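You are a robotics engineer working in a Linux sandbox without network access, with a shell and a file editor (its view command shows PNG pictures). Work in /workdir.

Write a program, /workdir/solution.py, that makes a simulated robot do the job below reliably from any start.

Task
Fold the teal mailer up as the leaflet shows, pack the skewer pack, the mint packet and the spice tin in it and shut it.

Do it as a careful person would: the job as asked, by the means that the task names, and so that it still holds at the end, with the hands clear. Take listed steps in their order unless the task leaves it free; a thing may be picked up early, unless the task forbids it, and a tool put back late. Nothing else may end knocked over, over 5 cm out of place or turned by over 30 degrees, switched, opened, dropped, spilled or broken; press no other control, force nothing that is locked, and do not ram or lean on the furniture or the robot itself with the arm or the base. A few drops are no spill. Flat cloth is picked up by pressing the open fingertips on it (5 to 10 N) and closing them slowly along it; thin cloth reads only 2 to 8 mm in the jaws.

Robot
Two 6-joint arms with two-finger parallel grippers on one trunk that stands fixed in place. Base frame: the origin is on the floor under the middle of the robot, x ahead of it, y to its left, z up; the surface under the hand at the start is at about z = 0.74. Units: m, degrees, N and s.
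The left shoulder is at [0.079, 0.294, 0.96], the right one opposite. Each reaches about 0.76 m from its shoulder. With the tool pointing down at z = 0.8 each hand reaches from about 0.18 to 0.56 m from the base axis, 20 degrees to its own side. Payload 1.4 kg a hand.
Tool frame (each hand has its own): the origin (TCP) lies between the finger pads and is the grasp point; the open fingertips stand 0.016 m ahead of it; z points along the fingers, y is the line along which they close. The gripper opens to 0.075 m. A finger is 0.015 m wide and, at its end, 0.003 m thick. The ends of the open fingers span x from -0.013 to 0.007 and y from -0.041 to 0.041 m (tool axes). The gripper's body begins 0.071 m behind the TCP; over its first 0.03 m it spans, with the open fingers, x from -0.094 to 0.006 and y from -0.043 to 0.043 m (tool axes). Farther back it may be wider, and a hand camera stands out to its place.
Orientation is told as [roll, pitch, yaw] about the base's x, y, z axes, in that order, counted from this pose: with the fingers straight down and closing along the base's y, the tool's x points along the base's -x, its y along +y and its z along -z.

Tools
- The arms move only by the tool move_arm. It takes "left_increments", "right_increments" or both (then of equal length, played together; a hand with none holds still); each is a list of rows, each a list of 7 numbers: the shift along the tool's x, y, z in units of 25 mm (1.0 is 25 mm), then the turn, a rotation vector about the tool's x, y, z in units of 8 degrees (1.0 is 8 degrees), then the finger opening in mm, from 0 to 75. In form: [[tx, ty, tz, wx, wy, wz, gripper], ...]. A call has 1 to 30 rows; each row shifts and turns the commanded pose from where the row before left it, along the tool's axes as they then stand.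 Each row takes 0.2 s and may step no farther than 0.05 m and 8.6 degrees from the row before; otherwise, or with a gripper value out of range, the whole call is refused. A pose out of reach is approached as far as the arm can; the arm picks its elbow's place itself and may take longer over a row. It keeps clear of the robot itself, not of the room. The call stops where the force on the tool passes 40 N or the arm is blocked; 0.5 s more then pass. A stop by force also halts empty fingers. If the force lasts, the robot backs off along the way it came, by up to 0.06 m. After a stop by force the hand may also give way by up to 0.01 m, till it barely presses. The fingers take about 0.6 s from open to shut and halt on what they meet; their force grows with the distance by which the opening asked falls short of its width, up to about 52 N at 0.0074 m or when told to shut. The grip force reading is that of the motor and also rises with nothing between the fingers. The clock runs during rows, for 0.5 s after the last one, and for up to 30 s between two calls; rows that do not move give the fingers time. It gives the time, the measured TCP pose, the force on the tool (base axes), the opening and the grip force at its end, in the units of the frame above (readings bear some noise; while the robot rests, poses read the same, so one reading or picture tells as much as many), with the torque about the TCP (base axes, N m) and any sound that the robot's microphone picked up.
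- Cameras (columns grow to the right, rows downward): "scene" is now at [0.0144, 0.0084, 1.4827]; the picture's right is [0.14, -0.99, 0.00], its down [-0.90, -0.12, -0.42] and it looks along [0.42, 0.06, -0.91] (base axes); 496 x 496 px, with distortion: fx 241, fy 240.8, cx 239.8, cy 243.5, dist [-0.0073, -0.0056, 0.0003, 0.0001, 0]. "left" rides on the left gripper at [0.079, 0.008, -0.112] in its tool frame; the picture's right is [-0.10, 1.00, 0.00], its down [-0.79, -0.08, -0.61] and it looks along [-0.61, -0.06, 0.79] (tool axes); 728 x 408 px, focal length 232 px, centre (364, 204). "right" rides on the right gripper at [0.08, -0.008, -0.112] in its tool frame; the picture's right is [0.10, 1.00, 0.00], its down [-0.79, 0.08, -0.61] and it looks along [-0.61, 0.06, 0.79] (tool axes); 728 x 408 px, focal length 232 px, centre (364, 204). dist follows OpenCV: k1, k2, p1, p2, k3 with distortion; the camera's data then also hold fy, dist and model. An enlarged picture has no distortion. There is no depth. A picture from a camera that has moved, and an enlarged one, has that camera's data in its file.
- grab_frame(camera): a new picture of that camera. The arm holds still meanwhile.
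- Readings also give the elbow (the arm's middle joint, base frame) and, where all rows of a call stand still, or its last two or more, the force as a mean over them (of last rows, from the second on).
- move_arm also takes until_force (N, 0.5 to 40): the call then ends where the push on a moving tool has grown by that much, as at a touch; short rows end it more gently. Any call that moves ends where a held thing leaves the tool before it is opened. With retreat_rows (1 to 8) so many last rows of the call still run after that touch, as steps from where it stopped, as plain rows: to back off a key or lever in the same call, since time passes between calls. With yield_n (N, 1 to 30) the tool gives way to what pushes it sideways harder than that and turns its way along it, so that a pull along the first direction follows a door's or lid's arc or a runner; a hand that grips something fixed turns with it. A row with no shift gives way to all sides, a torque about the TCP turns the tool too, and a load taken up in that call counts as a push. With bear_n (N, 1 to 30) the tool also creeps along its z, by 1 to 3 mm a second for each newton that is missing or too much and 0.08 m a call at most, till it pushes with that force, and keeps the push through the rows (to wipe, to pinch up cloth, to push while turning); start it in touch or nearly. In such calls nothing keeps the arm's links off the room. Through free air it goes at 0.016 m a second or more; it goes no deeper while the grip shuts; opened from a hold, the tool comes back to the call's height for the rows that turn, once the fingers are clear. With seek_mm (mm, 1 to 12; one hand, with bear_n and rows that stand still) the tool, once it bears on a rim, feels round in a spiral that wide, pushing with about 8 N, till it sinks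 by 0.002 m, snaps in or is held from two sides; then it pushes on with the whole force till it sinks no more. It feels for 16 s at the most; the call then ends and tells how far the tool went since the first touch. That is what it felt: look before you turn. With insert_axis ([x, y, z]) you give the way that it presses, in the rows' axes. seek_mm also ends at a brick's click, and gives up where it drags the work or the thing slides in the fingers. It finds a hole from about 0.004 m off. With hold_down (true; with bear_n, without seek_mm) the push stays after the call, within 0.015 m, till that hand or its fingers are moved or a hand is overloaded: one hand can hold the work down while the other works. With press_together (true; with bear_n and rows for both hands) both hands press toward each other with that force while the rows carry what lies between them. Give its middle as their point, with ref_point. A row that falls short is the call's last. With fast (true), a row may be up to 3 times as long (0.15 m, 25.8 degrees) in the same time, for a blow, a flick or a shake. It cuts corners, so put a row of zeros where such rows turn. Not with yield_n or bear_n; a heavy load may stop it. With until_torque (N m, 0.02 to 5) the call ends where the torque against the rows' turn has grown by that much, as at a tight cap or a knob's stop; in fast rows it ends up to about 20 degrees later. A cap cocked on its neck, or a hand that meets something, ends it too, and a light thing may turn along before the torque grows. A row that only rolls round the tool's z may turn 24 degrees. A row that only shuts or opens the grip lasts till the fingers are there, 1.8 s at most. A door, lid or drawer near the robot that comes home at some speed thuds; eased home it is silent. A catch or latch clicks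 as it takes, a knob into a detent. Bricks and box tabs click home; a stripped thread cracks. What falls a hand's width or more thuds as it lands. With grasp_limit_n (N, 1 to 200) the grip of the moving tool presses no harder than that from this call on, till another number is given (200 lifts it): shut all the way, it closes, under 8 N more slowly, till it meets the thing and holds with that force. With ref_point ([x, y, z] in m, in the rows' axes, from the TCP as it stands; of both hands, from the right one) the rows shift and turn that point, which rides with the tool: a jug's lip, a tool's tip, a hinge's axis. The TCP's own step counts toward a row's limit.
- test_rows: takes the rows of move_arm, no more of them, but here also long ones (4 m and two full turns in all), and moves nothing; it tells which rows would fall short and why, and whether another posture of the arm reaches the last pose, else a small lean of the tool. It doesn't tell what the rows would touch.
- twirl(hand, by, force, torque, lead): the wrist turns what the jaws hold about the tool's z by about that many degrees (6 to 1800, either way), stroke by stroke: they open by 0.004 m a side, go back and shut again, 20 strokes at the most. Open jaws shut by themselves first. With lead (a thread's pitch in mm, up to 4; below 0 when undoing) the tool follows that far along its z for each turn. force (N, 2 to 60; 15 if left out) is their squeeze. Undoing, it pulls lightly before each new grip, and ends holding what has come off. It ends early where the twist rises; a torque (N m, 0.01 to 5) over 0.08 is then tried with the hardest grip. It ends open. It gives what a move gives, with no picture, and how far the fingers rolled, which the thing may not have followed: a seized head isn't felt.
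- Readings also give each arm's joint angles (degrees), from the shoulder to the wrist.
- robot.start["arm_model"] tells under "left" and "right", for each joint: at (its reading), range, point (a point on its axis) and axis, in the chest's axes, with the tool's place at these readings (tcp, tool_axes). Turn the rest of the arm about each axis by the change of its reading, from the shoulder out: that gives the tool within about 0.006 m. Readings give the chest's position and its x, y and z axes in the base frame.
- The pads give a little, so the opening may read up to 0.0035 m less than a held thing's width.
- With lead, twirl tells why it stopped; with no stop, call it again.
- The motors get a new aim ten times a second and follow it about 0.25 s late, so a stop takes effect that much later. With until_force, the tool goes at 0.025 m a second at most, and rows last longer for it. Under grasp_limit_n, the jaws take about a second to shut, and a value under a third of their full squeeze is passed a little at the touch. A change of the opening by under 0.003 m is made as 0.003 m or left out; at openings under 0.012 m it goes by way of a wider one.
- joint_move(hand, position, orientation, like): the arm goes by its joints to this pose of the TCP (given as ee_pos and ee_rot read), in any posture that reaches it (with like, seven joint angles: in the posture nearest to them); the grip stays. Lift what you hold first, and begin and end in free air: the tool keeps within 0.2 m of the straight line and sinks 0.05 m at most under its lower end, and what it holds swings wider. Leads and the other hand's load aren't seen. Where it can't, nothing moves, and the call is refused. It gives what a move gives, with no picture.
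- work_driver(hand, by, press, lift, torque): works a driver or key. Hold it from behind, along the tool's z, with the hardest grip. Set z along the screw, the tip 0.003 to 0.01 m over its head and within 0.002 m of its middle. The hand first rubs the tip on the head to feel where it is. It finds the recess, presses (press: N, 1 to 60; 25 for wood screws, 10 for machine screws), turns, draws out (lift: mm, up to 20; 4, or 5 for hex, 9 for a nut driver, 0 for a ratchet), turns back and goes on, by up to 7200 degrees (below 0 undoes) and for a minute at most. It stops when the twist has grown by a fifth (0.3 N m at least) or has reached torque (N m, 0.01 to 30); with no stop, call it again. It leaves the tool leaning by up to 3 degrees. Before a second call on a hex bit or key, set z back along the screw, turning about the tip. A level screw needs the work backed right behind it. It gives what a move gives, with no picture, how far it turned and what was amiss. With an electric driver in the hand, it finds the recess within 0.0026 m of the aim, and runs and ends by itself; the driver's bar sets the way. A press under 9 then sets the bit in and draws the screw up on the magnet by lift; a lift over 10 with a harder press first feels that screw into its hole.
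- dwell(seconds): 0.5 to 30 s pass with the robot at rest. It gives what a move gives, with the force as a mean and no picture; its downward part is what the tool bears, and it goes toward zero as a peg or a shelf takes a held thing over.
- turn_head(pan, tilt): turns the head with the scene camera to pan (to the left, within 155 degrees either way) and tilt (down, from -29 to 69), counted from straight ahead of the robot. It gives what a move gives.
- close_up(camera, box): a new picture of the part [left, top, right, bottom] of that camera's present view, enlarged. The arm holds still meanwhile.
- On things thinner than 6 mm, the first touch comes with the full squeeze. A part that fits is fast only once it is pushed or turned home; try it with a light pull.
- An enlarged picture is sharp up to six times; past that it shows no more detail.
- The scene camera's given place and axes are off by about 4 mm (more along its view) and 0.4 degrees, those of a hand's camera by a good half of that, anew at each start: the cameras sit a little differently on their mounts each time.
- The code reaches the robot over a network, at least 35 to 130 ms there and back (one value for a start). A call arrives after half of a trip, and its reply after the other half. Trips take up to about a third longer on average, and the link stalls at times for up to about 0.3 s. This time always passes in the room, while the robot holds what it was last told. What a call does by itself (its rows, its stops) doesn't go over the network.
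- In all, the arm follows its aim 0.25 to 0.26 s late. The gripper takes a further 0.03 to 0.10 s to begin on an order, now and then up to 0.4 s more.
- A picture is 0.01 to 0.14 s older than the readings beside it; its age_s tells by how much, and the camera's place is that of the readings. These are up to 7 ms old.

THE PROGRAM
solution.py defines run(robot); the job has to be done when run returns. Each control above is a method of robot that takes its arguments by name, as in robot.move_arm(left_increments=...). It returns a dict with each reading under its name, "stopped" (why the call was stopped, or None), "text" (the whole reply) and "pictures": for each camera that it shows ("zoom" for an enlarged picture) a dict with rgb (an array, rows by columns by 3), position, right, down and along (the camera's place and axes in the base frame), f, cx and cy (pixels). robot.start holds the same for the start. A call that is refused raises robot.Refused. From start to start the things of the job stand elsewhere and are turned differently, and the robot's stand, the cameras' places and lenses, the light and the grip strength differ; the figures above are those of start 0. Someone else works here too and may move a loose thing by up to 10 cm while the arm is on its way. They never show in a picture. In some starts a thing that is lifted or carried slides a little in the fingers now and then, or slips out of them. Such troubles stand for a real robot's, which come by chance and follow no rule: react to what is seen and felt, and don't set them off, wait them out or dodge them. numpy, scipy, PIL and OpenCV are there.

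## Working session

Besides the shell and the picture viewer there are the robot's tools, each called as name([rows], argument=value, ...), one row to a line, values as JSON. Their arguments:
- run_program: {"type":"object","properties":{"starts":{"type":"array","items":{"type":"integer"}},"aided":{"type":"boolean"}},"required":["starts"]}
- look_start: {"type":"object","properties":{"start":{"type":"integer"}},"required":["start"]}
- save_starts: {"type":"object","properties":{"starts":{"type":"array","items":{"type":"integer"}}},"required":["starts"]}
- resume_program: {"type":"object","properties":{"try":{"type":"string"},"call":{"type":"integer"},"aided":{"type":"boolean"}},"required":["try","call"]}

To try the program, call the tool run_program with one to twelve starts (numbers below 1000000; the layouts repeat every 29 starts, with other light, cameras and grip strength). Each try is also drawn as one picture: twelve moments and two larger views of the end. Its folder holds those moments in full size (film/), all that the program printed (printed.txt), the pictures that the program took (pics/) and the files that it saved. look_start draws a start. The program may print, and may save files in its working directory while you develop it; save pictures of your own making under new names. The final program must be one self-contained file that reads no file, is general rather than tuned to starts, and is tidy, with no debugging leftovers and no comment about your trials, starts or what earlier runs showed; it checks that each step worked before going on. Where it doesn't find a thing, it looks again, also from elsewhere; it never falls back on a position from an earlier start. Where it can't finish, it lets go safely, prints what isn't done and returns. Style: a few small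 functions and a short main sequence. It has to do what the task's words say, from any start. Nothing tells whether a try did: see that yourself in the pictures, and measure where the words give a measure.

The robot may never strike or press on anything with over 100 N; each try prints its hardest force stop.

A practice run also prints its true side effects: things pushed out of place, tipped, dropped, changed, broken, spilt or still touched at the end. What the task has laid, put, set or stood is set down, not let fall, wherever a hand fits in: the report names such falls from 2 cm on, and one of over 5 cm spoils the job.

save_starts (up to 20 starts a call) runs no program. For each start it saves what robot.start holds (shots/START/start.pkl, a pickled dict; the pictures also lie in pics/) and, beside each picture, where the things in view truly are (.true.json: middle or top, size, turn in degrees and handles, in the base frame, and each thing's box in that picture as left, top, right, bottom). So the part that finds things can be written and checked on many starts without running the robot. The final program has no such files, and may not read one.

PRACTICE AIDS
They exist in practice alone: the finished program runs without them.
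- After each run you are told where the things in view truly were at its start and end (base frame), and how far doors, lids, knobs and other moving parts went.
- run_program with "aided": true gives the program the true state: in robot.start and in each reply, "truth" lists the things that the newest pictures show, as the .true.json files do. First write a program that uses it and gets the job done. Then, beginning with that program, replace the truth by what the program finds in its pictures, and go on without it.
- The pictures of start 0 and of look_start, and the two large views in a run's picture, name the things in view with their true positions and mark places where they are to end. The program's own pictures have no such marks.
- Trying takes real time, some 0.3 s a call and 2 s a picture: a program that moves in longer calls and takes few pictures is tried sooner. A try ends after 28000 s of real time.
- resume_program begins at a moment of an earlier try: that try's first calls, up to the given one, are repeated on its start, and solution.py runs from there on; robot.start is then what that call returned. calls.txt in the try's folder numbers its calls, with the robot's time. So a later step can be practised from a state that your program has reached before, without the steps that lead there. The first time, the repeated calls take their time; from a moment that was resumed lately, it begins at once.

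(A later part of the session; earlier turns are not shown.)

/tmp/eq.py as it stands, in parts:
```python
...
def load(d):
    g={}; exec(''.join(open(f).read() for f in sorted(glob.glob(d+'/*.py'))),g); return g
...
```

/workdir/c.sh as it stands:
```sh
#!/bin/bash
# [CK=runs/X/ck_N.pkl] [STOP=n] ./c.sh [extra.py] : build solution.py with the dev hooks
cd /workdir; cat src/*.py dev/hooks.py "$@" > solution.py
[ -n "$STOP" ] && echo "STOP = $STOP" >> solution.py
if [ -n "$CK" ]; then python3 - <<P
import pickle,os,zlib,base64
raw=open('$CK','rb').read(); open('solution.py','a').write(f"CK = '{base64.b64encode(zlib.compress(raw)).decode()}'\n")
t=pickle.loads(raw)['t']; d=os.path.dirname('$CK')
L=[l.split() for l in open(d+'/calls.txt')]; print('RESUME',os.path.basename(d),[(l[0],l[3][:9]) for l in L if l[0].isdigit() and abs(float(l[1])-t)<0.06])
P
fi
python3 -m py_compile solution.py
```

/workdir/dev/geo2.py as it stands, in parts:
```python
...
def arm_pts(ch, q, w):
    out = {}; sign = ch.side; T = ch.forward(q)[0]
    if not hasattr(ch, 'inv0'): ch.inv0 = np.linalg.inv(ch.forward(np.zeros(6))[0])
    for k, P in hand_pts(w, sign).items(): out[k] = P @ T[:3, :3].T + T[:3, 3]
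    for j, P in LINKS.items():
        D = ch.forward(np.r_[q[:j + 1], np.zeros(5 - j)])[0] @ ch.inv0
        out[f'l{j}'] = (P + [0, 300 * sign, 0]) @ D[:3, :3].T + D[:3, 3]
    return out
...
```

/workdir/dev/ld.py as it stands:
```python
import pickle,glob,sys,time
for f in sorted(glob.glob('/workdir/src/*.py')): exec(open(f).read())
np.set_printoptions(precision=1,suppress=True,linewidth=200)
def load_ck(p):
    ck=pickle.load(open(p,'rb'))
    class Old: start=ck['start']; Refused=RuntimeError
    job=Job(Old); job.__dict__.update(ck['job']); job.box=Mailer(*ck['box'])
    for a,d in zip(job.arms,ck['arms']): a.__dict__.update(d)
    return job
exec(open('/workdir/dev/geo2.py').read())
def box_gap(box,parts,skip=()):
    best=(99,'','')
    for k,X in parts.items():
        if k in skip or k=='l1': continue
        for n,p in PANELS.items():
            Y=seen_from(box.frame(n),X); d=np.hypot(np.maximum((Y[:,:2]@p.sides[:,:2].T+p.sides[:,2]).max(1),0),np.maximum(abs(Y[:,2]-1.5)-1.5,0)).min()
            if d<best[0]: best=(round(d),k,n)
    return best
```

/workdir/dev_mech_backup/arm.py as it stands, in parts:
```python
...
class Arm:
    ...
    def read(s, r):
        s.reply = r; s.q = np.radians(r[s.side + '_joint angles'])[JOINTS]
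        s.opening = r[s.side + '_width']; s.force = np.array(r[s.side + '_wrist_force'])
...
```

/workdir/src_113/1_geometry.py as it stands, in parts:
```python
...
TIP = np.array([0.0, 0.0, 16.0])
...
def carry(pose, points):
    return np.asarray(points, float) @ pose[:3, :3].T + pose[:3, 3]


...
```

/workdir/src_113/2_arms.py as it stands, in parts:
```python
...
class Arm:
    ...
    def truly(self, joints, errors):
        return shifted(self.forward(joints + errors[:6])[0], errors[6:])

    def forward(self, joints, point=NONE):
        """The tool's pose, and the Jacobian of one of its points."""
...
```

View /workdir/runs/113_start194/film.png

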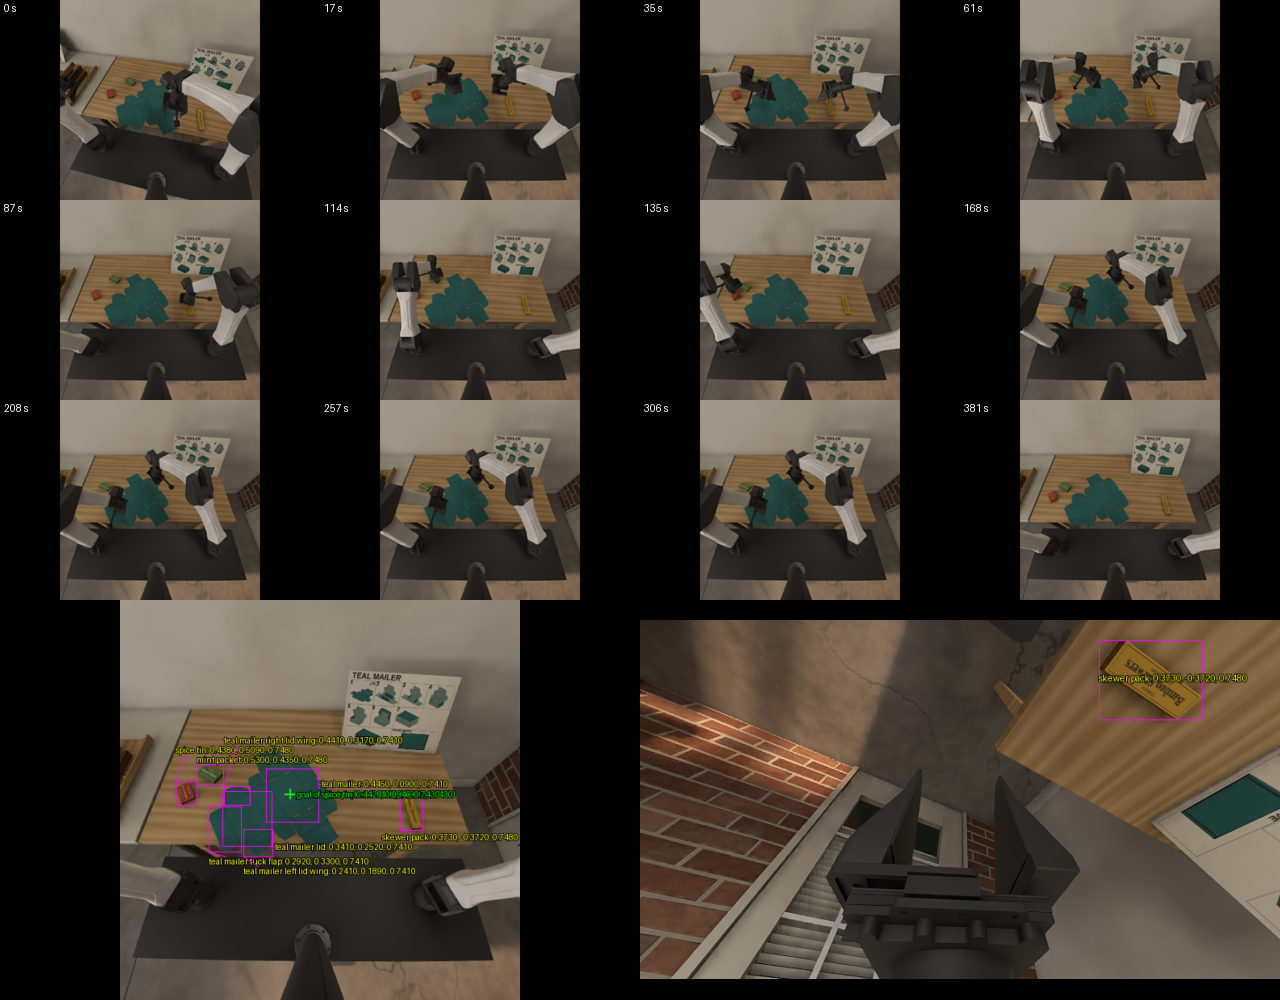

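```bash
cd /workdir; cat src/2_arms.py
```

```text
# ---------------------------------------------------------------- arms

JOINTS = [0, 1, 3, 4, 5, 6]
FRICTION = np.radians([[0.32, 1.0, 0.65, 1.2, 0.9, 0.9], [-0.52, -1.2, -1.15, -1.0, -1.1, -1.2]])  # lag, either way
STIFFNESS = np.array([80e3, 80e3, 80e3, 10e3, 10e3, 10e3])  # N mm a radian
NEUTRAL = np.radians([0, 10, 90, 70, 90, 0])


class Arm:
    """One soft arm. It truly stands off its readings by `errors` (six joint angles and a shift). It is led by its
    joints: the order runs ahead of the aim by the joints' friction and by the give that makes the wanted push.

    A route is a list of (joints, opening, push)."""

    def __init__(self, rig, name):
        self.rig, self.name, self.side = rig, name, 1 if name == 'left' else -1
        model, chest = rig.reply['arm_model'][name], 1000 * np.array(rig.reply['chest position'])
        self.zero, self.limits = np.radians(model['at'])[JOINTS], np.radians(model['range'])[JOINTS].T
        self.pivots = 1000 * np.array(model['point'])[JOINTS] + chest
        self.axes = np.array([axis / np.linalg.norm(axis) for axis in np.array(model['axis'])[JOINTS]])
        self.tool = frame(1000 * np.array(model['tcp']) + chest, turning(turn_of(np.array(model['tool_axes']).T)))
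        self.errors, self.friction, self.width = np.zeros(9), FRICTION.copy(), self.opening
        self.mount, self.fetched = None, None  # the camera's pose on the hand; where the thing in the hand was taken
        self.reset(rig.reply)

    def reset(self, reply):
        axes = Rotation.from_euler('xyz', reply[self.name + '_ee_rot'], degrees=True).as_matrix() * [-1, 1, -1]
        self.order = frame(1000 * np.array(reply[self.name + '_ee_pos']), axes)
        self.aim, self.sent, self.push = self.joints, self.joints, NONE
        self.drift, self.extra = np.zeros(6), np.zeros(6)

    @property
    def joints(self):
        return np.radians(self.rig.reply[self.name + '_joint angles'])[JOINTS]

    @property
    def opening(self):
        return 1000 * self.rig.reply[self.name + '_width']

    @property
    def pose(self):
        return self.truly(self.joints, self.errors)

    @property
    def goal(self):
        return self.truly(self.aim, self.errors)

    def bounds(self, margin):
        """The joints' ranges, which both the readings and the true angles have to keep."""
        return np.array([np.maximum(self.limits[0], self.limits[0] - self.errors[:6]) + np.radians(margin),
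                         np.minimum(self.limits[1], self.limits[1] - self.errors[:6]) - np.radians(margin)])

    def off(self, joints):
        """How far the fingertips are from where these joints would put them."""
        return np.linalg.norm(carry(self.pose, TIP) - carry(self.truly(joints, self.errors), TIP))

    def truly(self, joints, errors):
        return shifted(self.forward(joints + errors[:6])[0], errors[6:])

    def forward(self, joints, point=NONE):
        """The tool's pose, and the Jacobian of one of its points."""
        link, axes, pivots = np.eye(4), [], []
        for axis, pivot, angle in zip(self.axes, self.pivots, joints - self.zero):
            axes.append(link[:3, :3] @ axis)
            pivots.append(carry(link, pivot))
            link = link @ hinged(pivot, axis * angle)
        pose = link @ self.tool
        return pose, np.hstack([np.cross(axes, carry(pose, point) - pivots), axes]).T

    def solve(self, pose, joints, slack=25):
        """Joints that put the fingertips where `pose` has them, with the hand turned at most `slack` off it."""
        low, high = self.bounds(3)
        joints, weight = np.clip(joints, low, high), np.array([1, 1, 1, 10, 10, 10])
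        for damping in np.r_[np.full(25, 0.1), np.geomspace(0.1, 3000, 35)]:
            now, jacobian = self.forward(joints + self.errors[:6], TIP)
            miss = np.r_[carry(pose, TIP) - carry(now, TIP) - self.errors[6:], turn_of(pose[:3, :3] @ now[:3, :3].T)]
            jacobian *= weight[:, None]
            for _ in range(2):
                step = np.linalg.solve(jacobian.T @ jacobian + damping * np.eye(6), jacobian.T @ (miss * weight))
                jacobian[:, ((joints <= low) & (step < 0)) | ((joints >= high) & (step > 0))] = 0
            if np.abs(step).max() < 1e-4:
                break
            joints = np.clip(joints + step * min(1, 0.2 / np.abs(step).max()), low, high)
        expect(np.linalg.norm(miss[:3]) < 1 and np.linalg.norm(miss[3:]) < np.radians(slack), 'a pose is out of reach')
        return joints

    def take_aim(self, joints, width, push):
        """Take up a new aim; gives the pose to order for it."""
        self.drift = np.clip(self.drift + (joints - self.aim) / np.radians(0.05), -1, 1)
        self.aim, self.width, self.push = joints, width, push
        lead = np.where(self.drift > 0, self.friction[0], -self.friction[1]) * self.drift
        give = self.forward(joints)[1][:3].T @ push / STIFFNESS
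        self.sent = np.clip(joints + lead + give + self.extra, *self.bounds(0.75))
        return self.forward(self.sent)[0]

    def route(self, *poses, width=None, push=NONE, step=40, turn=8):
        last, joints, route = self.goal, self.aim, []
        self.extra = np.zeros(6)
        for pose in poses:
            for between in line(last, pose, step, turn):
                joints = self.solve(between, joints)
                route.append((joints, self.width if width is None else width, push))
            last = pose
        return route

    def swing(self, joints):
        """A route by the joints, for long ways through free air."""
        self.extra = np.zeros(6)
        count = int(np.abs(joints - self.aim).max() / 0.12) + 2
        return [(between, self.width, NONE) for between in np.linspace(self.aim, joints, count)[1:]]

    def stay(self, push=None, width=None, rows=1):
        """A route that only changes the push or the opening."""
        return [(self.aim, self.width if width is None else width, self.push if push is None else push)] * rows

    def play(self, route):
        self.rig.play({self: route})

    def go(self, *poses, **how):
        self.play(self.route(*poses, **how))

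    def learn_friction(self, driven):
        """A joint that was driven one way has come to rest just its friction short of the order."""
        for j in np.flatnonzero(driven & (np.abs(self.drift) == 1)):
            way, lag = int(self.drift[j] < 0), self.sent[j] - self.joints[j]
            self.friction[way, j] = FRICTION[way, j] + np.clip(lag - FRICTION[way, j], -0.025, 0.025)

    def reach(self, *poses, step=25, **how):
        """Go, and work off what friction leaves of the way."""
        before = self.joints
        self.go(*poses, step=step, turn=6, **how)
        for correction in range(7):
            short, moved, before = self.aim - self.joints, self.joints - before, self.joints
            self.learn_friction(np.maximum(moved * self.drift, short * self.drift) > 0.002)
            shift, vector = step_between(self.pose, self.goal)
            if np.linalg.norm(shift) < 1.2 + 0.3 * correction and np.linalg.norm(vector) < 0.014 + 0.003 * correction:
                break
            self.drift = np.where(np.abs(short) > 0.0015, np.sign(short), self.drift)
            self.play(self.stay())

    def lean_in(self, gain):
        self.extra = np.clip(self.extra + gain * (self.aim - self.joints), -0.1, 0.1)

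    def insist(self, times=3, gain=0.9, rows=1):
        """Lean harder where a load keeps the hand from its aim."""
        for _ in range(times):
            self.lean_in(gain)
            self.play(self.stay(rows=rows))

    def press(self, pose, force, gap=14):
        """Come down gently on a pose, and bear on it."""
        self.reach(shifted(pose, gap * UP), step=20)
        joints = self.solve(pose, self.aim)
        self.play(self.route(pose, step=4) + [(joints, self.width, -n * UP) for n in (1, 2, 3, force)])

    def ease(self):
        self.extra = np.zeros(6)
        self.play(self.stay(self.push / 2) + self.stay(NONE))

    def lift(self, height=100):
        self.ease()
        self.go(shifted(self.goal, height * UP))

    def pinch(self, what, push=NONE):
        self.play(self.stay(push, 0, rows=4))
        expect(1 < self.opening < 10, f'the fingers missed the {what}')

    def grip(self, width, limit=200):
        self.width = width
        self.rig.in_place('move_arm', grasp_limit_n=limit, **{self.name + '_increments': [[0] * 6 + [width]] * 3})

    def let_go(self, back=60, width=40):
        self.ease()
        self.play(self.stay(width=width, rows=2))
        self.go(drawn_back(self.goal, back), step=20)

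    def follow(self, keys, aim, steps, burst=30, gain=0):
        """Move through key rows of numbers; aim(*row) gives (pose, opening, push) for any row between them."""
        route, joints, keys = [], self.aim, np.array(keys, float)
        for a, b in zip(keys, keys[1:]):
            for row in np.linspace(a, b, int((np.abs(b - a) / steps).max()) + 2)[1:]:
                pose, width, push = aim(*row)
                joints = self.solve(pose, joints)
                route.append((joints, width, push))
        self.extra = np.zeros(6)
        for i in range(0, len(route), burst):
            self.play(route[i:i + burst])
            self.lean_in(gain)

    def glide(self, keys, aim):
        """Follow the keys in six rows from each to the next."""
        for pair in zip(keys, keys[1:]):
            self.follow(pair, aim, np.abs(np.subtract(*pair)) / 5.5 + 1e-3)


def increments(routes):
    """Each arm's rows for move_arm, and for each row the point of the routes that it leads to."""
    rows, source = {arm: [] for arm in routes}, []
    for i in range(max(map(len, routes.values()))):
        orders = {arm: arm.take_aim(*route[min(i, len(route) - 1)]) for arm, route in routes.items()}
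        count = max(len(line(arm.order, order, 48, 8.4)) for arm, order in orders.items())
        source += [i] * count
        for arm, order in orders.items():
            for pose in line(arm.order, order, 48, 8.4, count):
                shift, vector = step_between(arm.order, pose)
                rows[arm].append(np.r_[shift / 25, np.degrees(vector) / 8, min(arm.width, 75)].tolist())
                arm.order = pose
    return rows, source


class Rig:
    """Both arms, and the robot's latest reply."""

    def __init__(self, robot):
        self.robot, self.reply, self.clicks = robot, robot.start, 0
        self.left, self.right = self.arms = Arm(self, 'left'), Arm(self, 'right')

    def hands(self, side):
        """The hand of that side, and the other one."""
        return self.arms[::side]

    def call(self, control, **arguments):
        try:
            reply = getattr(self.robot, control)(**arguments)
        except self.robot.Refused as refusal:
            raise Trouble(f'{control} was refused: {refusal}') from refusal
        self.clicks += str(reply.get('heard')).count('click')
        return reply

    def move(self, control, **arguments):
        self.reply = self.call(control, **arguments)
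        return self.reply

    def in_place(self, control, **arguments):
        if self.move(control, **arguments)['stopped']:
            self.relax()

    def wait(self, seconds):
        self.in_place('dwell', seconds=seconds)

    def play(self, routes, patience=3):
        """Play routes of one or both arms together. They go on after a stop that leaves them on their course."""
        def miss(i):
            return max(arm.off(route[min(i, len(route) - 1)][0]) for arm, route in routes.items())

        rows, source = increments(routes)
        for first in range(0, len(source), 30):
            reply = self.move('move_arm', **{arm.name + '_increments': rows[arm][first:first + 30] for arm in rows})
            stop = reply['stopped'] or ', '.join(key for key in reply if 'reach' in key)
            if stop:
                self.relax(routes)
                row, played = re.search(r'row (\d+)', stop), source[first:first + 30]
                done = played[min(int(row[1]), len(played)) - 1] if row else min(played[::-1], key=miss)
                rest = {arm: route[done:] or route[-1:] for arm, route in routes.items()}
                jolted = re.search('force|reach', stop) and miss(done) < 25
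                expect(patience and (jolted or 'left the tool' in stop), f'the arm stopped: {stop}')
                self.play(rest, patience - 1)
                return

    def relax(self, stopped=()):
        """Order both arms to where they are; one that only held something down then bears on it again."""
        holding = {arm: arm.stay() for arm in self.arms if arm not in stopped and arm.push.any()}
        for arm in self.arms:
            reply = self.reply
            with suppress(Trouble):
                self.move('joint_move', hand=arm.name, position=reply[arm.name + '_ee_pos'],
                          orientation=reply[arm.name + '_ee_rot'], like=reply[arm.name + '_joint angles'])
            arm.reset(reply)
        if holding:
            self.play(holding)
```

```bash
cd /workdir; cat dev/hooks.py | head -80; STOP=3 ./c.sh /tmp/t1.py; cat /tmp/t1.py
```

```text
# ---------------------------------------------------------------- DEV HOOKS
import pickle, sys, zlib, base64, time
CK = ''
np.set_printoptions(precision=1, suppress=True, linewidth=200)
NAMES = {'front wall': 'front', 'back wall': 'back', 'lid': 'lid', 'tuck flap': 'tuck'}
for _w, _s in (('left', 1), ('right', -1)):
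    for _a, _b in (('front ear',) * 2, ('back ear',) * 2, ('outer wall', 'outer'), ('wall top', 'top'), ('inner wall', 'inner'), ('lid wing', 'wing')): NAMES[f'{_w} {_a}'] = (_b, _s)
def _short(n): return n if isinstance(n, str) else 'rl'[n[1] > 0] + ''.join(w[0] for w in n[0].split()).upper()
def log(*a):
    with open('log.txt', 'a') as f: print(*a, file=f)
SEEN = {}; TR = {}; JLOG = False
def _ints(v): return ','.join(str(round(a)) for a in v)
def _truth(r):
    T = {t['name'].replace('teal mailer ', ''): t for t in r.get('truth', [])}; now = {_short(n): T[k]['now'] for k, n in NAMES.items() if k in T}
    if 'teal mailer' in T: m = T['teal mailer']; now.update(x=m['centre'][0] * 1000, y=m['centre'][1] * 1000, yaw=wrapped(m['yaw'] + 90), base=m['tilt'])
    for k in GOODS:
        if k in T: now.update({k[:2] + c: 1000 * v for c, v in zip('xyz', T[k]['centre'])}); now[k[:2] + 'w'] = T[k]['yaw']; now[k[:2] + 't'] = T[k]['tilt']
    TR.update(now); new = {k: round(v) for k, v in now.items() if abs(SEEN.get(k, 0) - round(v)) > 1}; SEEN.update(new)
    return ' '.join(f'{k}={v}' for k, v in new.items())
def _where():
    f = sys._getframe(2); out = []
    while f and f.f_code.co_name != 'carry_out':
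        if f.f_code.co_name not in ('play', '_logplay', 'go', 'move', '<lambda>', '_carry', 'attempt', 'guess'): out.append(f'{f.f_code.co_name}:{f.f_lineno}')
        f = f.f_back
    return '<'.join(out[:2])
_move = Rig.move
def _logmove(g, control, **kw):
    r = _move(g, control, **kw); s = ''
    for a in g.arms:
        if a.name + '_increments' in kw and getattr(g, 'box', None):
            at = lambda P: g.box.local(carry(P, TIP))
            s += f" {a.name[0].upper()} p{_ints(at(a.pose))} e{_ints(at(a.pose) - at(a.goal))} w{a.opening:.0f} F{_ints(r[a.name + '_wrist_force'])}"
            if a.off(a.aim) > (12 if _where().startswith('reach') else 24) or JLOG: s += f" q{_ints(np.degrees(a.joints))} sent{_ints(np.degrees(a.sent))}"
    snd = f"SOUND {r['heard']}" if r.get('heard') else ''
    log(f"  {r['time_s']:.0f} {_where()}{s} | {_truth(r)} {snd} {'STOP ' + r['stopped'][:150] if r.get('stopped') else ''}".rstrip()); return r
Rig.move = _logmove
_call = Rig.call
def _logcall(g, control, **kw):
    r = _call(g, control, **kw); g.last = r; return r
Rig.call = _logcall
_jlook = Job.look
def _loglook(job, *a, **k):
    prior = (job.box.place, job.box.angles)
    try: return _jlook(job, *a, **k)
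    finally:
        t = _truth(job.last); b = job.box
        if 'truth' in job.last and any(prior[1].values()):
            p = job.last['pictures']['zoom']; pickle.dump(dict(pic={**p, 'rgb': cv2.imencode('.png', p['rgb'])[1]}, eye=job.eye, prior=prior, args=(a, k), true=dict(TR), got=(b.place, b.angles), where=_where()), open(f"look_{job.reply['time_s']:04.0f}.pkl", 'wb'))
        log(f"{job.reply['time_s']:.0f} LOOK {_where()} {b.place}" + (f" d{_ints(b.place - [TR['x'], TR['y'], TR['yaw']])} " if 'x' in TR else ' ') + ' '.join(f'{_short(n)}={v:.0f}' + (f'({TR[_short(n)]:.0f})' if abs(TR.get(_short(n), v) - v) > 2.5 else '') for n, v in b.angles.items() if abs(v) > 2.5 or abs(TR.get(_short(n), 0)) > 2.5), '|', t)
Job.look = _loglook
_jfind = Job.find
def _logfind(job, name):
    old = job.goods.get(name, np.zeros(3)); p = _jfind(job, name)
    if np.abs(old - p)[:2].max() > 3: log(f"{job.reply['time_s']:.0f} FOUND {name} {p}")
    return p
Job.find = _logfind
_expect = expect
def expect(c, what):
    if not c: log('TROUBLE', what, _where())
    _expect(c, what)
def save(job, name):
    sc = {k: getattr(job.scene, k) for k in ('camera', 'focal', 'centre', 'size')}
    pickle.dump(dict(i=job.index, t=job.reply['time_s'], start={k: v for k, v in job.first.items() if k not in ('pictures', 'truth')}, arms=[{k: v for k, v in a.__dict__.items() if k != 'rig'} for a in job.arms], scene=sc,
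        box=(job.box.place, job.box.angles), job={k: v for k, v in job.__dict__.items() if k not in ('robot', 'reply', 'left', 'right', 'arms', 'scene', 'box', 'first', 'last')}), open(f'ck_{name}.pkl', 'wb'))
_carry = carry_out; STOP = 99
def carry_out(job, step, check):
    i = [s[1] for s in STEPS].index(step)
    if i < FIRST: return True
    if i >= STOP: return False
    job.index = i
    if job.scene is not None: save(job, i)
    log(f"{job.reply['time_s']:.0f} STEP {i} {STEPS[i][0]}")
    ok = _carry(job, step, check)
    if i == 1: log('ERRORS', *[f'{np.degrees(a.errors[:6])} {a.errors[6:]}' for a in job.arms], 'edge', job.edge)
    return ok
_init = Job.__init__; FIRST = 0
def _resume(job, robot):
    global FIRST
TRIES=1
```

run_program(starts=[194], aided=true)

```text
start 194: the program ran to its end; ended at 194 s after 137 calls; force stops 0; side effects: none; picture: runs/114_start194/film.png
truly, at the start (base frame, m): teal mailer middle [0.445, 0.09, 0.741], turned 33.0 degrees; skewer pack middle [0.363, -0.249, 0.748], turned -176.0 degrees; teal mailer inside top [0.442, 0.094, 0.743], turned 33.0 degrees; mint packet middle [0.613, 0.369, 0.748], turned -121.0 degrees; spice tin middle [0.453, 0.491, 0.748], turned -149.0 degrees; teal mailer left inner wall middle [0.262, -0.026, 0.741], turned to 0.0 degrees (shut 90.0, open 0.0); teal mailer left wall top middle [0.295, -0.005, 0.741], turned to 0.0 degrees (shut 90.0, open 0.0); teal mailer left outer wall middle [0.327, 0.015, 0.741], turned to 0.0 degrees (shut 90.0, open 0.0); teal mailer left front ear middle [0.388, -0.059, 0.741], turned to -0.0 degrees (shut 90.0, open 0.0); teal mailer left back ear middle [0.286, 0.102, 0.741], turned to 0.0 degrees (shut 90.0, open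 0.0); teal mailer left lid wing middle [0.241, 0.189, 0.741], turned to 0.0 degrees (shut 90.0, open 0.0); teal mailer front wall middle [0.497, 0.009, 0.741], turned to 0.0 degrees (shut 90.0, open 0.0); teal mailer back wall middle [0.392, 0.172, 0.741], turned to -0.0 degrees (shut 90.0, open 0.0); teal mailer tuck flap middle [0.292, 0.33, 0.741], turned to -0.0 degrees (shut 90.0, open 0.0); teal mailer lid middle [0.341, 0.252, 0.741], turned to -0.0 degrees (shut 90.0, open 0.0); teal mailer right lid wing middle [0.441, 0.317, 0.741], turned to 0.0 degrees (shut 90.0, open 0.0)
truly, at the end (base frame, m): teal mailer middle [0.445, 0.09, 0.741], turned 33.0 degrees; skewer pack middle [0.374, -0.374, 0.748], turned -176.0 degrees; teal mailer inside top [0.442, 0.094, 0.743], turned 33.0 degrees; mint packet middle [0.532, 0.432, 0.748], turned -119.0 degrees; spice tin middle [0.436, 0.489, 0.748], turned -149.0 degrees; teal mailer tuck flap middle [0.292, 0.33, 0.741], turned to -0.0 degrees (shut 90.0, open 0.0); teal mailer lid middle [0.341, 0.252, 0.741], turned to -0.0 degrees (shut 90.0, open 0.0); teal mailer left lid wing middle [0.241, 0.189, 0.741], turned to 0.0 degrees (shut 90.0, open 0.0); teal mailer right lid wing middle [0.441, 0.317, 0.741], turned to 0.0 degrees (shut 90.0, open 0.0)
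truly, parts that move: teal mailer left inner wall turns from 90 (shut) to 0 (open) degrees: 0 at the start, 0 to 0 on the way, 0 at the end; teal mailer left wall top turns from 90 (shut) to 0 (open) degrees: 0 at the start, 0 to 0 on the way, 0 at the end; teal mailer left outer wall turns from 90 (shut) to 0 (open) degrees: 0 at the start, 0 to 0 on the way, 0 at the end; teal mailer left front ear turns from 90 (shut) to 0 (open) degrees: -0 at the start, -0 to -0 on the way, -0 at the end; teal mailer left back ear turns from 90 (shut) to 0 (open) degrees: 0 at the start, 0 to 0 on the way, 0 at the end; teal mailer left lid wing turns from 90 (shut) to 0 (open) degrees: 0 at the start, 0 to 0 on the way, 0 at the end; teal mailer front wall turns from 90 (shut) to 0 (open) degrees: 0 at the start, 0 to 0 on the way, 0 at the end; teal mailer back wall turns from 90 (shut) to 0 (open) degrees: -0 at the start, -0 to -0 on the way, -0 at the end
the arm stopped: left hand out of reach, approached as far as the arm can
Not done: make room, fold the front wall, fold the back wall, centre the mailer, fold the left ears, fold the right ears, square the walls up, lock the left wall, lock the right wall, pack the skewer pack, pack the mint packet, pack the spice tin, fold the tuck flap, fold the left wing, fold the right wing, shut the lid
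```

```bash
cd /workdir; grep ERRORS runs/114_start194/log.txt; tail -34 runs/114_start194/log.txt | cut -c1-260; cat dev/chart.py | head -30; python3 - <<'E'
import pickle
d=pickle.load(open('/workdir/runs/114_start194/ck_2.pkl','rb'))
print(d['start']['arm_model']['left']['range'])
E
```

```text
ERRORS [ 0.5  0.3  0.4 -1.6  1.5  2.4] [ 0.4 -1.4  2.5] [ 0.1 -0.2  0.7 -0.9  1.6 -1. ] [-0.7  3.7  1.6] edge 244.0
  157 reach:267<press:288 L p211,61,18 e6,11,-2 w0 F1,1,2 q15,10,148,10,89,2 sent15,11,148,7,89,2 |
  158 reach:275<press:288 L p203,48,20 e-2,-2,0 w0 F-6,1,3 |
  159 reach:275<press:288 L p200,46,25 e-5,-4,5 w0 F1,1,-5 |
  160 reach:275<press:288 L p205,50,20 e0,0,0 w0 F1,0,2 |
  160 press:290<slide:986 L p207,52,18 e2,2,16 w0 F0,1,4 |
  161 relax:402<press:290 |
  162 relax:402<press:290 |
  163 press:290<slide:986 L p205,49,17 e0,-1,15 w0 F-1,0,4 |
  164 relax:402<press:290 |
  165 relax:402<press:290 |
  166 press:290<slide:986 L p204,49,17 e-1,-1,15 w0 F0,2,4 |
  167 relax:402<press:290 |
  167 relax:402<press:290 |
  168 press:290<slide:986 L p201,46,17 e-4,-4,15 w0 F2,-1,3 |
  169 relax:402<press:290 |
  170 relax:402<press:290 |
TROUBLE the arm stopped: left hand out of reach, approached as far as the arm can press:290<slide:986
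  171 ease:294<retreat:1819 L p201,46,17 e0,0,0 w0 F0,1,-1 |
  173 in_place:371<grip:306 L p201,46,17 e0,0,0 w14 F0,0,0 |
  174 retreat:1822 L p204,49,50 e-4,-4,0 w14 F0,2,-2 |
  176 in_place:371<grip:306 L p208,53,50 e0,-1,-1 w56 F0,0,1 |
  177 retreat:1822 L p210,56,85 e-5,-5,0 w56 F-1,2,-3 |
  178 ease:294<lift:297 L p214,60,84 e-1,0,0 w56 F0,2,-5 |
  179 lift:298<retreat:1825 L p208,54,134 e-7,-6,0 w56 F1,2,-4 |
  180 ease:294<lift:297 L p214,60,133 e-1,-1,-1 w56 F0,1,-4 |
  181 lift:298<retreat:1825 L p209,55,184 e-6,-6,-1 w56 F0,2,-4 |
  182 ease:294<lift:297 L p215,60,182 e0,0,-2 w56 F0,2,-4 |
  183 lift:298<retreat:1825 L p209,55,232 e-6,-6,-2 w56 F-4,3,-3 |
  184 ease:294<retreat:1819 R p-91,24,121 e0,0,0 w0 F0,0,0 |
  185 in_place:371<grip:306 R p-91,24,121 e0,0,0 w14 F1,0,1 |
  186 retreat:1822 R p-93,32,157 e-1,-3,3 w14 F-1,0,-3 |
  188 in_place:371<grip:306 R p-94,34,159 e-2,0,5 w55 F-1,0,-3 |
  189 retreat:1822 R p-94,42,188 e-1,-2,1 w55 F0,-1,-3 |
  194 stand_back:870<retreat:1827 L p537,11,217 e3,3,-3 w56 F-2,-6,-3 R p-363,585,223 e4,2,3 w55 F3,-6,2 |
exec(open('/workdir/dev/ld.py').read())
def draw(job,taken,extra=()):
    im=np.full(CHART.shape,60,np.uint8); im[job.table]=(200,200,200); im[(taken>0)]=im[(taken>0)]//2+np.uint8([60,0,0]); im[footprint(job.box)>0]=(140,130,0)
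    im=cv2.resize(im,None,fx=2,fy=2,interpolation=0)
    for goods,w in ((job.goods,-1),*((e,1) for e in extra)):
        for n,p in goods.items():
            P=np.int32(2*cells(outline_of(n,p))); c={'sk':(0,220,255),'mi':(0,200,0),'sp':(0,0,220)}[n[:2]]
            cv2.fillPoly(im,[P],c) if w<0 else cv2.polylines(im,[P],True,c,1)
    return im[::-1,::-1].copy()
def taken_by(job,place):
    way=way_to(job,place); return footprint(*way[1:], margin=12) | stencil([box.point(HANDS_ROOM) for box in (way[-1], Mailer(HOME))])
[[-148.0, 173.0], [-88.0, 118.0], [0.0, 0.0], [2.0, 175.0], [-88.0, 88.0], [2.0, 178.0], [-118.0, 118.0]]
```

```bash
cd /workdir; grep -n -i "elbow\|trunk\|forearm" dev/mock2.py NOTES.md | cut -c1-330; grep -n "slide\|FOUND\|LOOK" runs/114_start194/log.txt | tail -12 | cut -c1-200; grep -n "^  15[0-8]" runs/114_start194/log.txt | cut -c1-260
```

```text
dev/mock2.py:18:    for a, (q, w, f) in state.items(): note('ELBOW', 175 - np.degrees(q[2]), 19, a.name)
dev/mock2.py:21:    note('FOREARM CMD', forearm(*C.values()), 45, '')
dev/mock2.py:23:        X = np.vstack([v for k, v in parts.items() if k != 'l1']); note('TRUNK CMD', np.maximum(np.hypot(X[:, 0], np.maximum(abs(X[:, 1]) - 280, 0)) - 160, X[:, 2] - 920).min(), 22, a.name)
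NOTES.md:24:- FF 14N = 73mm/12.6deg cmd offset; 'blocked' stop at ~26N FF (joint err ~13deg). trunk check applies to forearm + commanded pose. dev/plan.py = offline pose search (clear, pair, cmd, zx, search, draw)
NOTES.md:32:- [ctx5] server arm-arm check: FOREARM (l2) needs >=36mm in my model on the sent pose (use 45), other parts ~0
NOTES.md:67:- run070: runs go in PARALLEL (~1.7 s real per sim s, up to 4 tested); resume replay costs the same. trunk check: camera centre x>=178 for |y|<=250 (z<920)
66:  140 press:290<slide:986 L p335,-220,14 e0,3,2 w0 F-1,1,14 |
67:  141 slide:992<park:1027 L p345,-202,14 e4,10,2 w0 F9,1,10 | spx=436 spy=489
69:  144 lift:298<slide:994 L p338,-222,117 e-3,-10,5 w0 F0,-1,-2 |
70:  149 stand_back:870<slide:995 L p537,8,221 e3,0,1 w0 F3,7,3 R p-367,584,229 e0,1,8 w0 F-1,2,-3 |
71:149 FOUND spice tin [440.8 488.2  30.9]
72:149 LOOK bring:1129<make_room:1141 [447.3  88.6 122.2] d2,-1,-1  | 
73:  156 slide:983<shove:1096 L p203,53,114 e-2,3,2 w0 F6,-1,2 R p-92,27,118 e3,-3,6 w0 F-13,-8,-2 |
78:  160 press:290<slide:986 L p207,52,18 e2,2,16 w0 F0,1,4 |
81:  163 press:290<slide:986 L p205,49,17 e0,-1,15 w0 F-1,0,4 |
84:  166 press:290<slide:986 L p204,49,17 e-1,-1,15 w0 F0,2,4 |
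87:  168 press:290<slide:986 L p201,46,17 e-4,-4,15 w0 F2,-1,3 |
90:TROUBLE the arm stopped: left hand out of reach, approached as far as the arm can press:290<slide:986
73:  156 slide:983<shove:1096 L p203,53,114 e-2,3,2 w0 F6,-1,2 R p-92,27,118 e3,-3,6 w0 F-13,-8,-2 |
74:  157 reach:267<press:288 L p211,61,18 e6,11,-2 w0 F1,1,2 q15,10,148,10,89,2 sent15,11,148,7,89,2 |
75:  158 reach:275<press:288 L p203,48,20 e-2,-2,0 w0 F-6,1,3 |
```

```bash
cd /workdir; sed -n 1,60p dev/mock2.py | cut -c1-330; cat dev/ld.py | cut -c1-250; grep -n "def parts\|def points\|def cloud" -A14 dev/plan.py | cut -c1-260 | head -50
```

```text
"""dry run of solution.py on an ideal robot: python3 dev/mock2.py [start]"""
import sys, json, pickle, numpy as np, os
os.chdir('/tmp')
MOCK = True
exec(compile(open('/tmp/mock_solution.py').read(), 'solution.py', 'exec'))
n = int(sys.argv[1]) if len(sys.argv) > 1 else 0
exec(open('/workdir/dev/geo2.py').read())
_play = Rig.play; worst = {}; TRACE = {}; BENT = [None]; LOW = []
def where():
    f = sys._getframe(2)
    while f.f_code.co_name in ('go', 'reach', 'play', 'route', '<listcomp>', '<lambda>', '<dictcomp>', 'insist', 'follow', 'press', 'lift', 'ease', 'let_go', 'pinch', 'solve', 'logged', 'together'): f = f.f_back
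    return f'{f.f_code.co_name}:{f.f_lineno}<{f.f_back.f_code.co_name}:{f.f_back.f_lineno}'
def _check(g, state, box, key):
    P = {a: arm_pts(a, q, w) for a, (q, w, f) in state.items()}
    C = {a: arm_pts(a, q + a.forward(q)[1][:3].T @ f / STIFFNESS + np.where(a.drift > 0, FRICTION[0], -FRICTION[1]) * a.drift, w) for a, (q, w, f) in state.items()}
    def note(kind, d, lim, what):
        if d < lim and d < worst.get((key, kind), (9e9,))[0]: worst[key, kind] = (d, what)
    for a, (q, w, f) in state.items(): note('ELBOW', 175 - np.degrees(q[2]), 19, a.name)
    d, a, b = gap(*P.values()); note('arms', d, 20, f'{a}-{b}')
    d, a, b = gap(*C.values()); note('ARMS CMD', d, 12, f'{a}-{b}')
    note('FOREARM CMD', forearm(*C.values()), 45, '')
    for a, parts in C.items():
        X = np.vstack([v for k, v in parts.items() if k != 'l1']); note('TRUNK CMD', np.maximum(np.hypot(X[:, 0], np.maximum(abs(X[:, 1]) - 280, 0)) - 160, X[:, 2] - 920).min(), 22, a.name)
    for a, parts in P.items():
        for k, X in parts.items():
            if box is not None: LOW.append((key, box.local(X[X[:, 2] < TABLE + 24])))
            if k == 'finger': X = X.reshape(2, len(FINGER), 3)[:, FINGER[:, 2] < -25].reshape(-1, 3)
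            if k != 'l1': note('table', X[:, 2].min() - 740, 8, a.name + ' ' + k)
            if box is not None and k != 'l1':
                for nme, panel in PANELS.items():
                    Y = seen_from(box.frame(nme), X); Y = Y[abs(Y[:, 2] - 1.5) < 5]
                    if len(Y) and panel.covers(Y).any(): note(f'hit {nme}', abs(Y[panel.covers(Y), 2] - 1.5).min(), 5, a.name + ' ' + k + f' {box.angles[nme]:.0f}' + (str(box.local(X).min(0).round())+str(box.local(X).max(0).round())+str(round(box.angles['back'])) if os.environ.get('DBG') else ''))
def play(g, routes):
    n = max(map(len, routes.values())); key = where()
    for i in sorted({*range(0, n, 2), n - 1}):
        st = {a: routes[a][min(i, len(routes[a]) - 1)] if a in routes else a.stay()[0] for a in g.arms}
        box = globals().get('TRUE', [None])[0]
        for q, _, _ in st.values():
            if q.tobytes() in TRACE and box is not None: box = TRUE[0] = box.bent(TRACE[q.tobytes()])
        os.environ.get('FAST') or _check(g, st, box, key)
    return _play(g, routes)
Rig.play = play
_solve = Arm.solve; _bent = Mailer.bent
def bent(box, angles): BENT[0] = angles; return _bent(box, angles)
Mailer.bent = bent
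def solve(a, T, q, *k, **kw):
    try: q = _solve(a, T, q, *k, **kw)
    except Trouble:
        if not (k or kw): print('UNREACHABLE', where(), a.name, T[:3, 3].round(), T[:3, 2].round(2), np.degrees(q).round())
        raise
    if sys._getframe(1).f_code.co_name == 'follow' and BENT[0]: TRACE[q.tobytes()] = BENT[0]
    BENT[0] = None
    turned = np.degrees(np.linalg.norm(step_between(a.forward(q)[0], T)[1])); key = (where(), 'leaned')
    if turned > 3 and turned > worst.get(key, (0,))[0] and not (k or kw): worst[key] = (turned, a.name + str(np.degrees(q).round()))
    return q
Arm.solve = solve
ROWS = []
class Robot:
    Refused = RuntimeError
    def __init__(s):
import pickle,glob,sys,time
for f in sorted(glob.glob('/workdir/src/*.py')): exec(open(f).read())
np.set_printoptions(precision=1,suppress=True,linewidth=200)
def load_ck(p):
    ck=pickle.load(open(p,'rb'))
    class Old: start=ck['start']; Refused=RuntimeError
    job=Job(Old); job.__dict__.update(ck['job']); job.box=Mailer(*ck['box'])
    for a,d in zip(job.arms,ck['arms']): a.__dict__.update(d)
    return job
exec(open('/workdir/dev/geo2.py').read())
def box_gap(box,parts,skip=()):
    best=(99,'','')
    for k,X in parts.items():
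        if k in skip or k=='l1': continue
        for n,p in PANELS.items():
            Y=seen_from(box.frame(n),X); d=np.hypot(np.maximum((Y[:,:2]@p.sides[:,:2].T+p.sides[:,2]).max(1),0),np.maximum(abs(Y[:,2]-1.5)-1.5,0)).min()
            if d<best[0]: best=(round(d),k,n)
    return best
```

```bash
cd /workdir; cat dev/geo2.py | cut -c1-250; sed -n '/^def leaning/,/^def /p;/^def tool/,/^def /p' src/1_geometry.py; cat > /tmp/a.py <<'E'
exec(open('/workdir/dev/ld.py').read())
job=load_ck('/workdir/runs/114_start194/ck_2.pkl'); a=job.left
for q in ([15,10,148,10,89,2],[15,11,148,7,89,2]):
    q=np.radians(q); P=arm_pts(a,q,0); print(carry(a.truly(q,a.errors),TIP), a.forward(q)[0][:3,2]*10)
    for k,X in P.items(): print(' ',k,X.min(0),X.max(0),np.maximum(np.hypot(X[:,0],np.maximum(abs(X[:,1])-280,0))-160,X[:,2]-920).min())
E
python3 /tmp/a.py; grep -l "out of reach" runs/*/log.txt | wc -l;  grep -h "out of reach" runs/{09,10,11}*/log.txt | cut -c1-200 | sed 's/.*can //' | sort | uniq -c | sort -rn | head
```

```text
"""offline surface points of arm and hand"""
from scipy.spatial import cKDTree
def _boxpts(lo, hi, n=12):
    g = [np.linspace(a, b, max(2, int(abs(b - a) / n) + 2)) for a, b in zip(lo, hi)]
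    P = np.stack(np.meshgrid(*g, indexing='ij'), -1).reshape(-1, 3)
    return P[((P == lo) | (P == hi)).any(1)]
def _cyl(a, b, r, n=12):
    a, b = np.array(a, float), np.array(b, float); d = (b - a) / np.linalg.norm(b - a); e = np.cross(d, [.3, .5, .8]); e /= np.linalg.norm(e); f = np.cross(d, e)
    t = np.linspace(0, 1, int(np.linalg.norm(b - a) / n) + 2); w = np.linspace(0, 2 * np.pi, max(5, int(6.3 * r / n)), endpoint=False)
    ring = np.outer(np.cos(w), e) + np.outer(np.sin(w), f)
    return np.vstack([a + (b - a) * k + r * ring for k in t] + [a + r / 2 * ring, b + r / 2 * ring])
_Z = np.arange(16, -56, -3.); _X = np.interp(-_Z, [-16, 0, 20, 32, 44], [-6, -22, -43, -58, -94]); _Y = np.interp(-_Z, [-16, 0, 20, 42, 55], [3, 7, 14, 25, 27])
FINGER = np.array([(x, y, z) for z, x0, y0 in zip(_Z, _X, _Y) for x in np.linspace(x0, 6, max(3, int((6 - x0) / 7))) for y in (0, y0)])
BODY = np.vstack([_boxpts([-94, -45, -85], [6, 45, -56]), _cyl([-44, 0, -85], [-44, 0, -196], 29), _boxpts([-92, -15, -105], [-72, 15, -85])])
def hand_pts(w, sign=1):
    cam = np.vstack([_cyl([-15, 0, -125], [80, 8 * sign, -125], 6), _boxpts([78, 8 * sign - 13, -133], [104, 8 * sign + 13, -106])])
    return {'finger': np.vstack([FINGER + [0, w / 2, 0], FINGER * [1, -1, 1] - [0, w / 2, 0]]) , 'body': BODY, 'cam': cam}
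LINKS = {1: _cyl([80, 0, 960], [80, 0, 1224], 42, 20), 2: np.vstack([_cyl([80, 0, 1224], [20, 0, 1280], 38, 20), _cyl([20, 0, 1280], [20, 0, 1469], 32, 15), _cyl([20, -35, 1469], [20, 35, 1469], 32)]),
         3: np.vstack([_cyl([20, 0, 1469], [-45, 0, 1500], 25), _cyl([-19, 0, 1543], [-80, 0, 1543], 30)])}
def arm_pts(ch, q, w):
    out = {}; sign = ch.side; T = ch.forward(q)[0]
    if not hasattr(ch, 'inv0'): ch.inv0 = np.linalg.inv(ch.forward(np.zeros(6))[0])
    for k, P in hand_pts(w, sign).items(): out[k] = P @ T[:3, :3].T + T[:3, 3]
    for j, P in LINKS.items():
        D = ch.forward(np.r_[q[:j + 1], np.zeros(5 - j)])[0] @ ch.inv0
        out[f'l{j}'] = (P + [0, 300 * sign, 0]) @ D[:3, :3].T + D[:3, 3]
    return out
def gap(A, B):
    ka = np.concatenate([[k] * len(v) for k, v in A.items()]); kb = np.concatenate([[k] * len(v) for k, v in B.items()])
    d, i = cKDTree(np.vstack(list(A.values()))).query(np.vstack(list(B.values())), distance_upper_bound=150); j = d.argmin()
    return (d[j], ka[i[j]], kb[j]) if np.isfinite(d[j]) else (150, '', '')
def forearm(A, B): return min(gap({'l2': A['l2']}, B)[0], gap({'l2': B['l2']}, A)[0])
def tool(point, along, camera, tip=TIP):
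    """The pose with the tool's point `tip` at `point`, the fingers along `along`, the camera's side toward `camera`."""
    z = np.array(along, float) / np.linalg.norm(along)
    x = np.array(camera, float) - z * (z @ camera)
    x /= np.linalg.norm(x)
    axes = np.array([x, np.cross(z, x), z]).T
    return frame(point - axes @ tip, axes)


def finger(offset):
def leaning(heading, tilt, roll):
    """Finger and camera directions of a hand tilted toward `heading`; at no roll the camera trails."""
    ahead = level(heading)
    trailing = -cos(tilt) * ahead - sin(tilt) * UP
    return sin(tilt) * ahead - cos(tilt) * UP, cos(roll) * trailing + sin(roll) * level(heading + 90)


def sided(side, heading, tilt, roll):
[278.4 236.2 756.1] [ 2.  -0.7 -9.8]
  finger [249.3 196.  754.1] [358.3 269.9 843. ] 89.26026642316356
  body [238.8 178.4 823.5] [360.4 289.9 977.9] 78.78425013394718
  cam [145.1 239.2 852.7] [263.2 291.5 901.8] -14.897077900476603
  l1 [ 38.4 241.  952.8] [ 164.9  336.  1227.3] 32.83316233497476
  l2 [107.3 202.7 983.2] [ 306.1  319.7 1255. ] 75.73471098939228
  l3 [257.5 186.7 921.5] [ 385.2  268.8 1039.4] 97.51569757284665
[288.  233.6 753.4] [ 2.3 -0.8 -9.7]
  finger [256.7 194.2 751. ] [365.3 267.9 842.8] 96.67292450041401
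  body [245.1 176.6 819.8] [367.1 288.2 975.8] 85.13049837325406
  cam [150.6 237.9 845.3] [268.2 290.  898.3] -9.35333813721249
  l1 [ 38.6 239.9 952.1] [ 169.1  336.  1227.2] 32.124730174905494
  l2 [111.2 202.4 979.8] [ 307.   318.5 1253.9] 76.25016424536045
  l3 [259.  186.  920.3] [ 388.5  268.6 1036.2] 98.99620504471386
25
     22 TROUBLE a pose is out of reach solve:216<route:233
      1 unpin:1133<lock_side:1422
      1 press:290<slide:986
      1 let_go:301<fold_wing:1576
      1 follow:314<fold_front_wall:1195
      1 ease:285<unpin:1125
```

```bash
cd /workdir; sed -n 60,140p dev/mock2.py | cut -c1-300
```

```text
    def __init__(s):
        s.start = pickle.load(open(f'/workdir/shots/{n}/start.pkl', 'rb')); T = {}
        for c in ('scene', 'left', 'right'):
            for t in json.load(open(f'/workdir/shots/{n}/pics/000_{c}.true.json'))['things']: T[t['name']] = t
        s.things = T; s.r = dict(s.start); s.t = 0; s.rig = Rig(s)
        s.q = {a: a.joints for a in s.rig.arms}; s.qc = dict(s.q); s.cmd = {a: a.order for a in s.rig.arms}
    def move_arm(s, **kw):
        ROWS.append(kw)
        for a in s.rig.arms:
            h = a.name
            for r in kw.get(h + '_increments', []):
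                assert np.linalg.norm(r[:3]) <= 2 and np.linalg.norm(r[3:6]) <= 8.6 / 8 and 0 <= r[6] <= 75, r
                s.cmd[a] = s.cmd[a] @ nudge(np.r_[np.array(r[:3]) * 25, np.radians(np.array(r[3:6]) * 8)])
                lim = a.limits.copy(); a.limits = lim + np.radians([[-3],[3]])
                try: s.qc[a] = _solve(a, s.cmd[a], s.qc[a], 2)
                except Trouble: print('MOCK short', h, s.cmd[a][:3, 3])
                a.limits = lim
                s.q[a] = np.clip(s.q[a], s.qc[a] - FRICTION[0], s.qc[a] - FRICTION[1]); s.r[h + '_width'] = max(r[6], 2.5) / 1000
            F = a.forward(s.q[a])[0]; s.r[h + '_ee_pos'] = list(F[:3, 3] / 1000); s.r[h + '_ee_rot'] = list(Rotation.from_matrix(F[:3, :3] * [-1, 1, -1]).as_euler('xyz', degrees=True))
            s.r[h + '_joint angles'] = list(np.insert(np.degrees(s.q[a]), 2, 0))
        s.t += 0.6 + 0.2 * max(len(kw.get(h + '_increments', [])) for h in ('left', 'right')); s.r['time_s'] = round(s.t, 1); s.r['heard'] = os.environ.get('SOUND','click, click')
        return dict(s.r)
    def dwell(s, seconds): s.t += seconds; return dict(s.r)
    def joint_move(s, **kw): return dict(s.r)
    def turn_head(s, **kw): return dict(s.r)
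    def grab_frame(s, camera): return {'pictures': {camera: s.start['pictures'][camera]}}
    def close_up(s, camera, box): return {'pictures': {'zoom': s.start['pictures'][camera]}}
if os.path.exists('log.txt'): os.remove('log.txt')
r = Robot()
if os.path.exists('/workdir/dev/mockhooks.py') and 'Job' in globals(): exec(open('/workdir/dev/mockhooks.py').read())
try: run(r)
finally:
    G = {}
    for (k, kind), (d, what) in worst.items():
        if kind.startswith('hit') and os.environ.get('NOHIT'): continue
        if kind.startswith('hit') and 'finger' in what and not os.environ.get('ALL') and not k.startswith(('stand_', 'over_wall', 'unpin', 'check_')): continue
        G.setdefault((k.split(':')[0], kind, what.split('[')[0] if kind == 'leaned' else ' '.join(what.split()[:2])), []).append((d, k.split(':')[1].split('<')[0] + ('<' + k.split('<')[1] if k.split(':')[0] in ('pin', 'push_flap') else ''), what))
    for (f, kind, w), L in G.items(): print(f, kind, round((max if kind == 'leaned' else min)(L)[0]), L[0][2], 'at', ','.join(sorted({l[1] for l in L})))
    pickle.dump(LOW, open('/tmp/low.pkl', 'wb'))
os.environ.get('DUMP') and pickle.dump(ROWS, open(os.environ['DUMP'], 'wb'))
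print('mock ok', round(r.t), 's')
```

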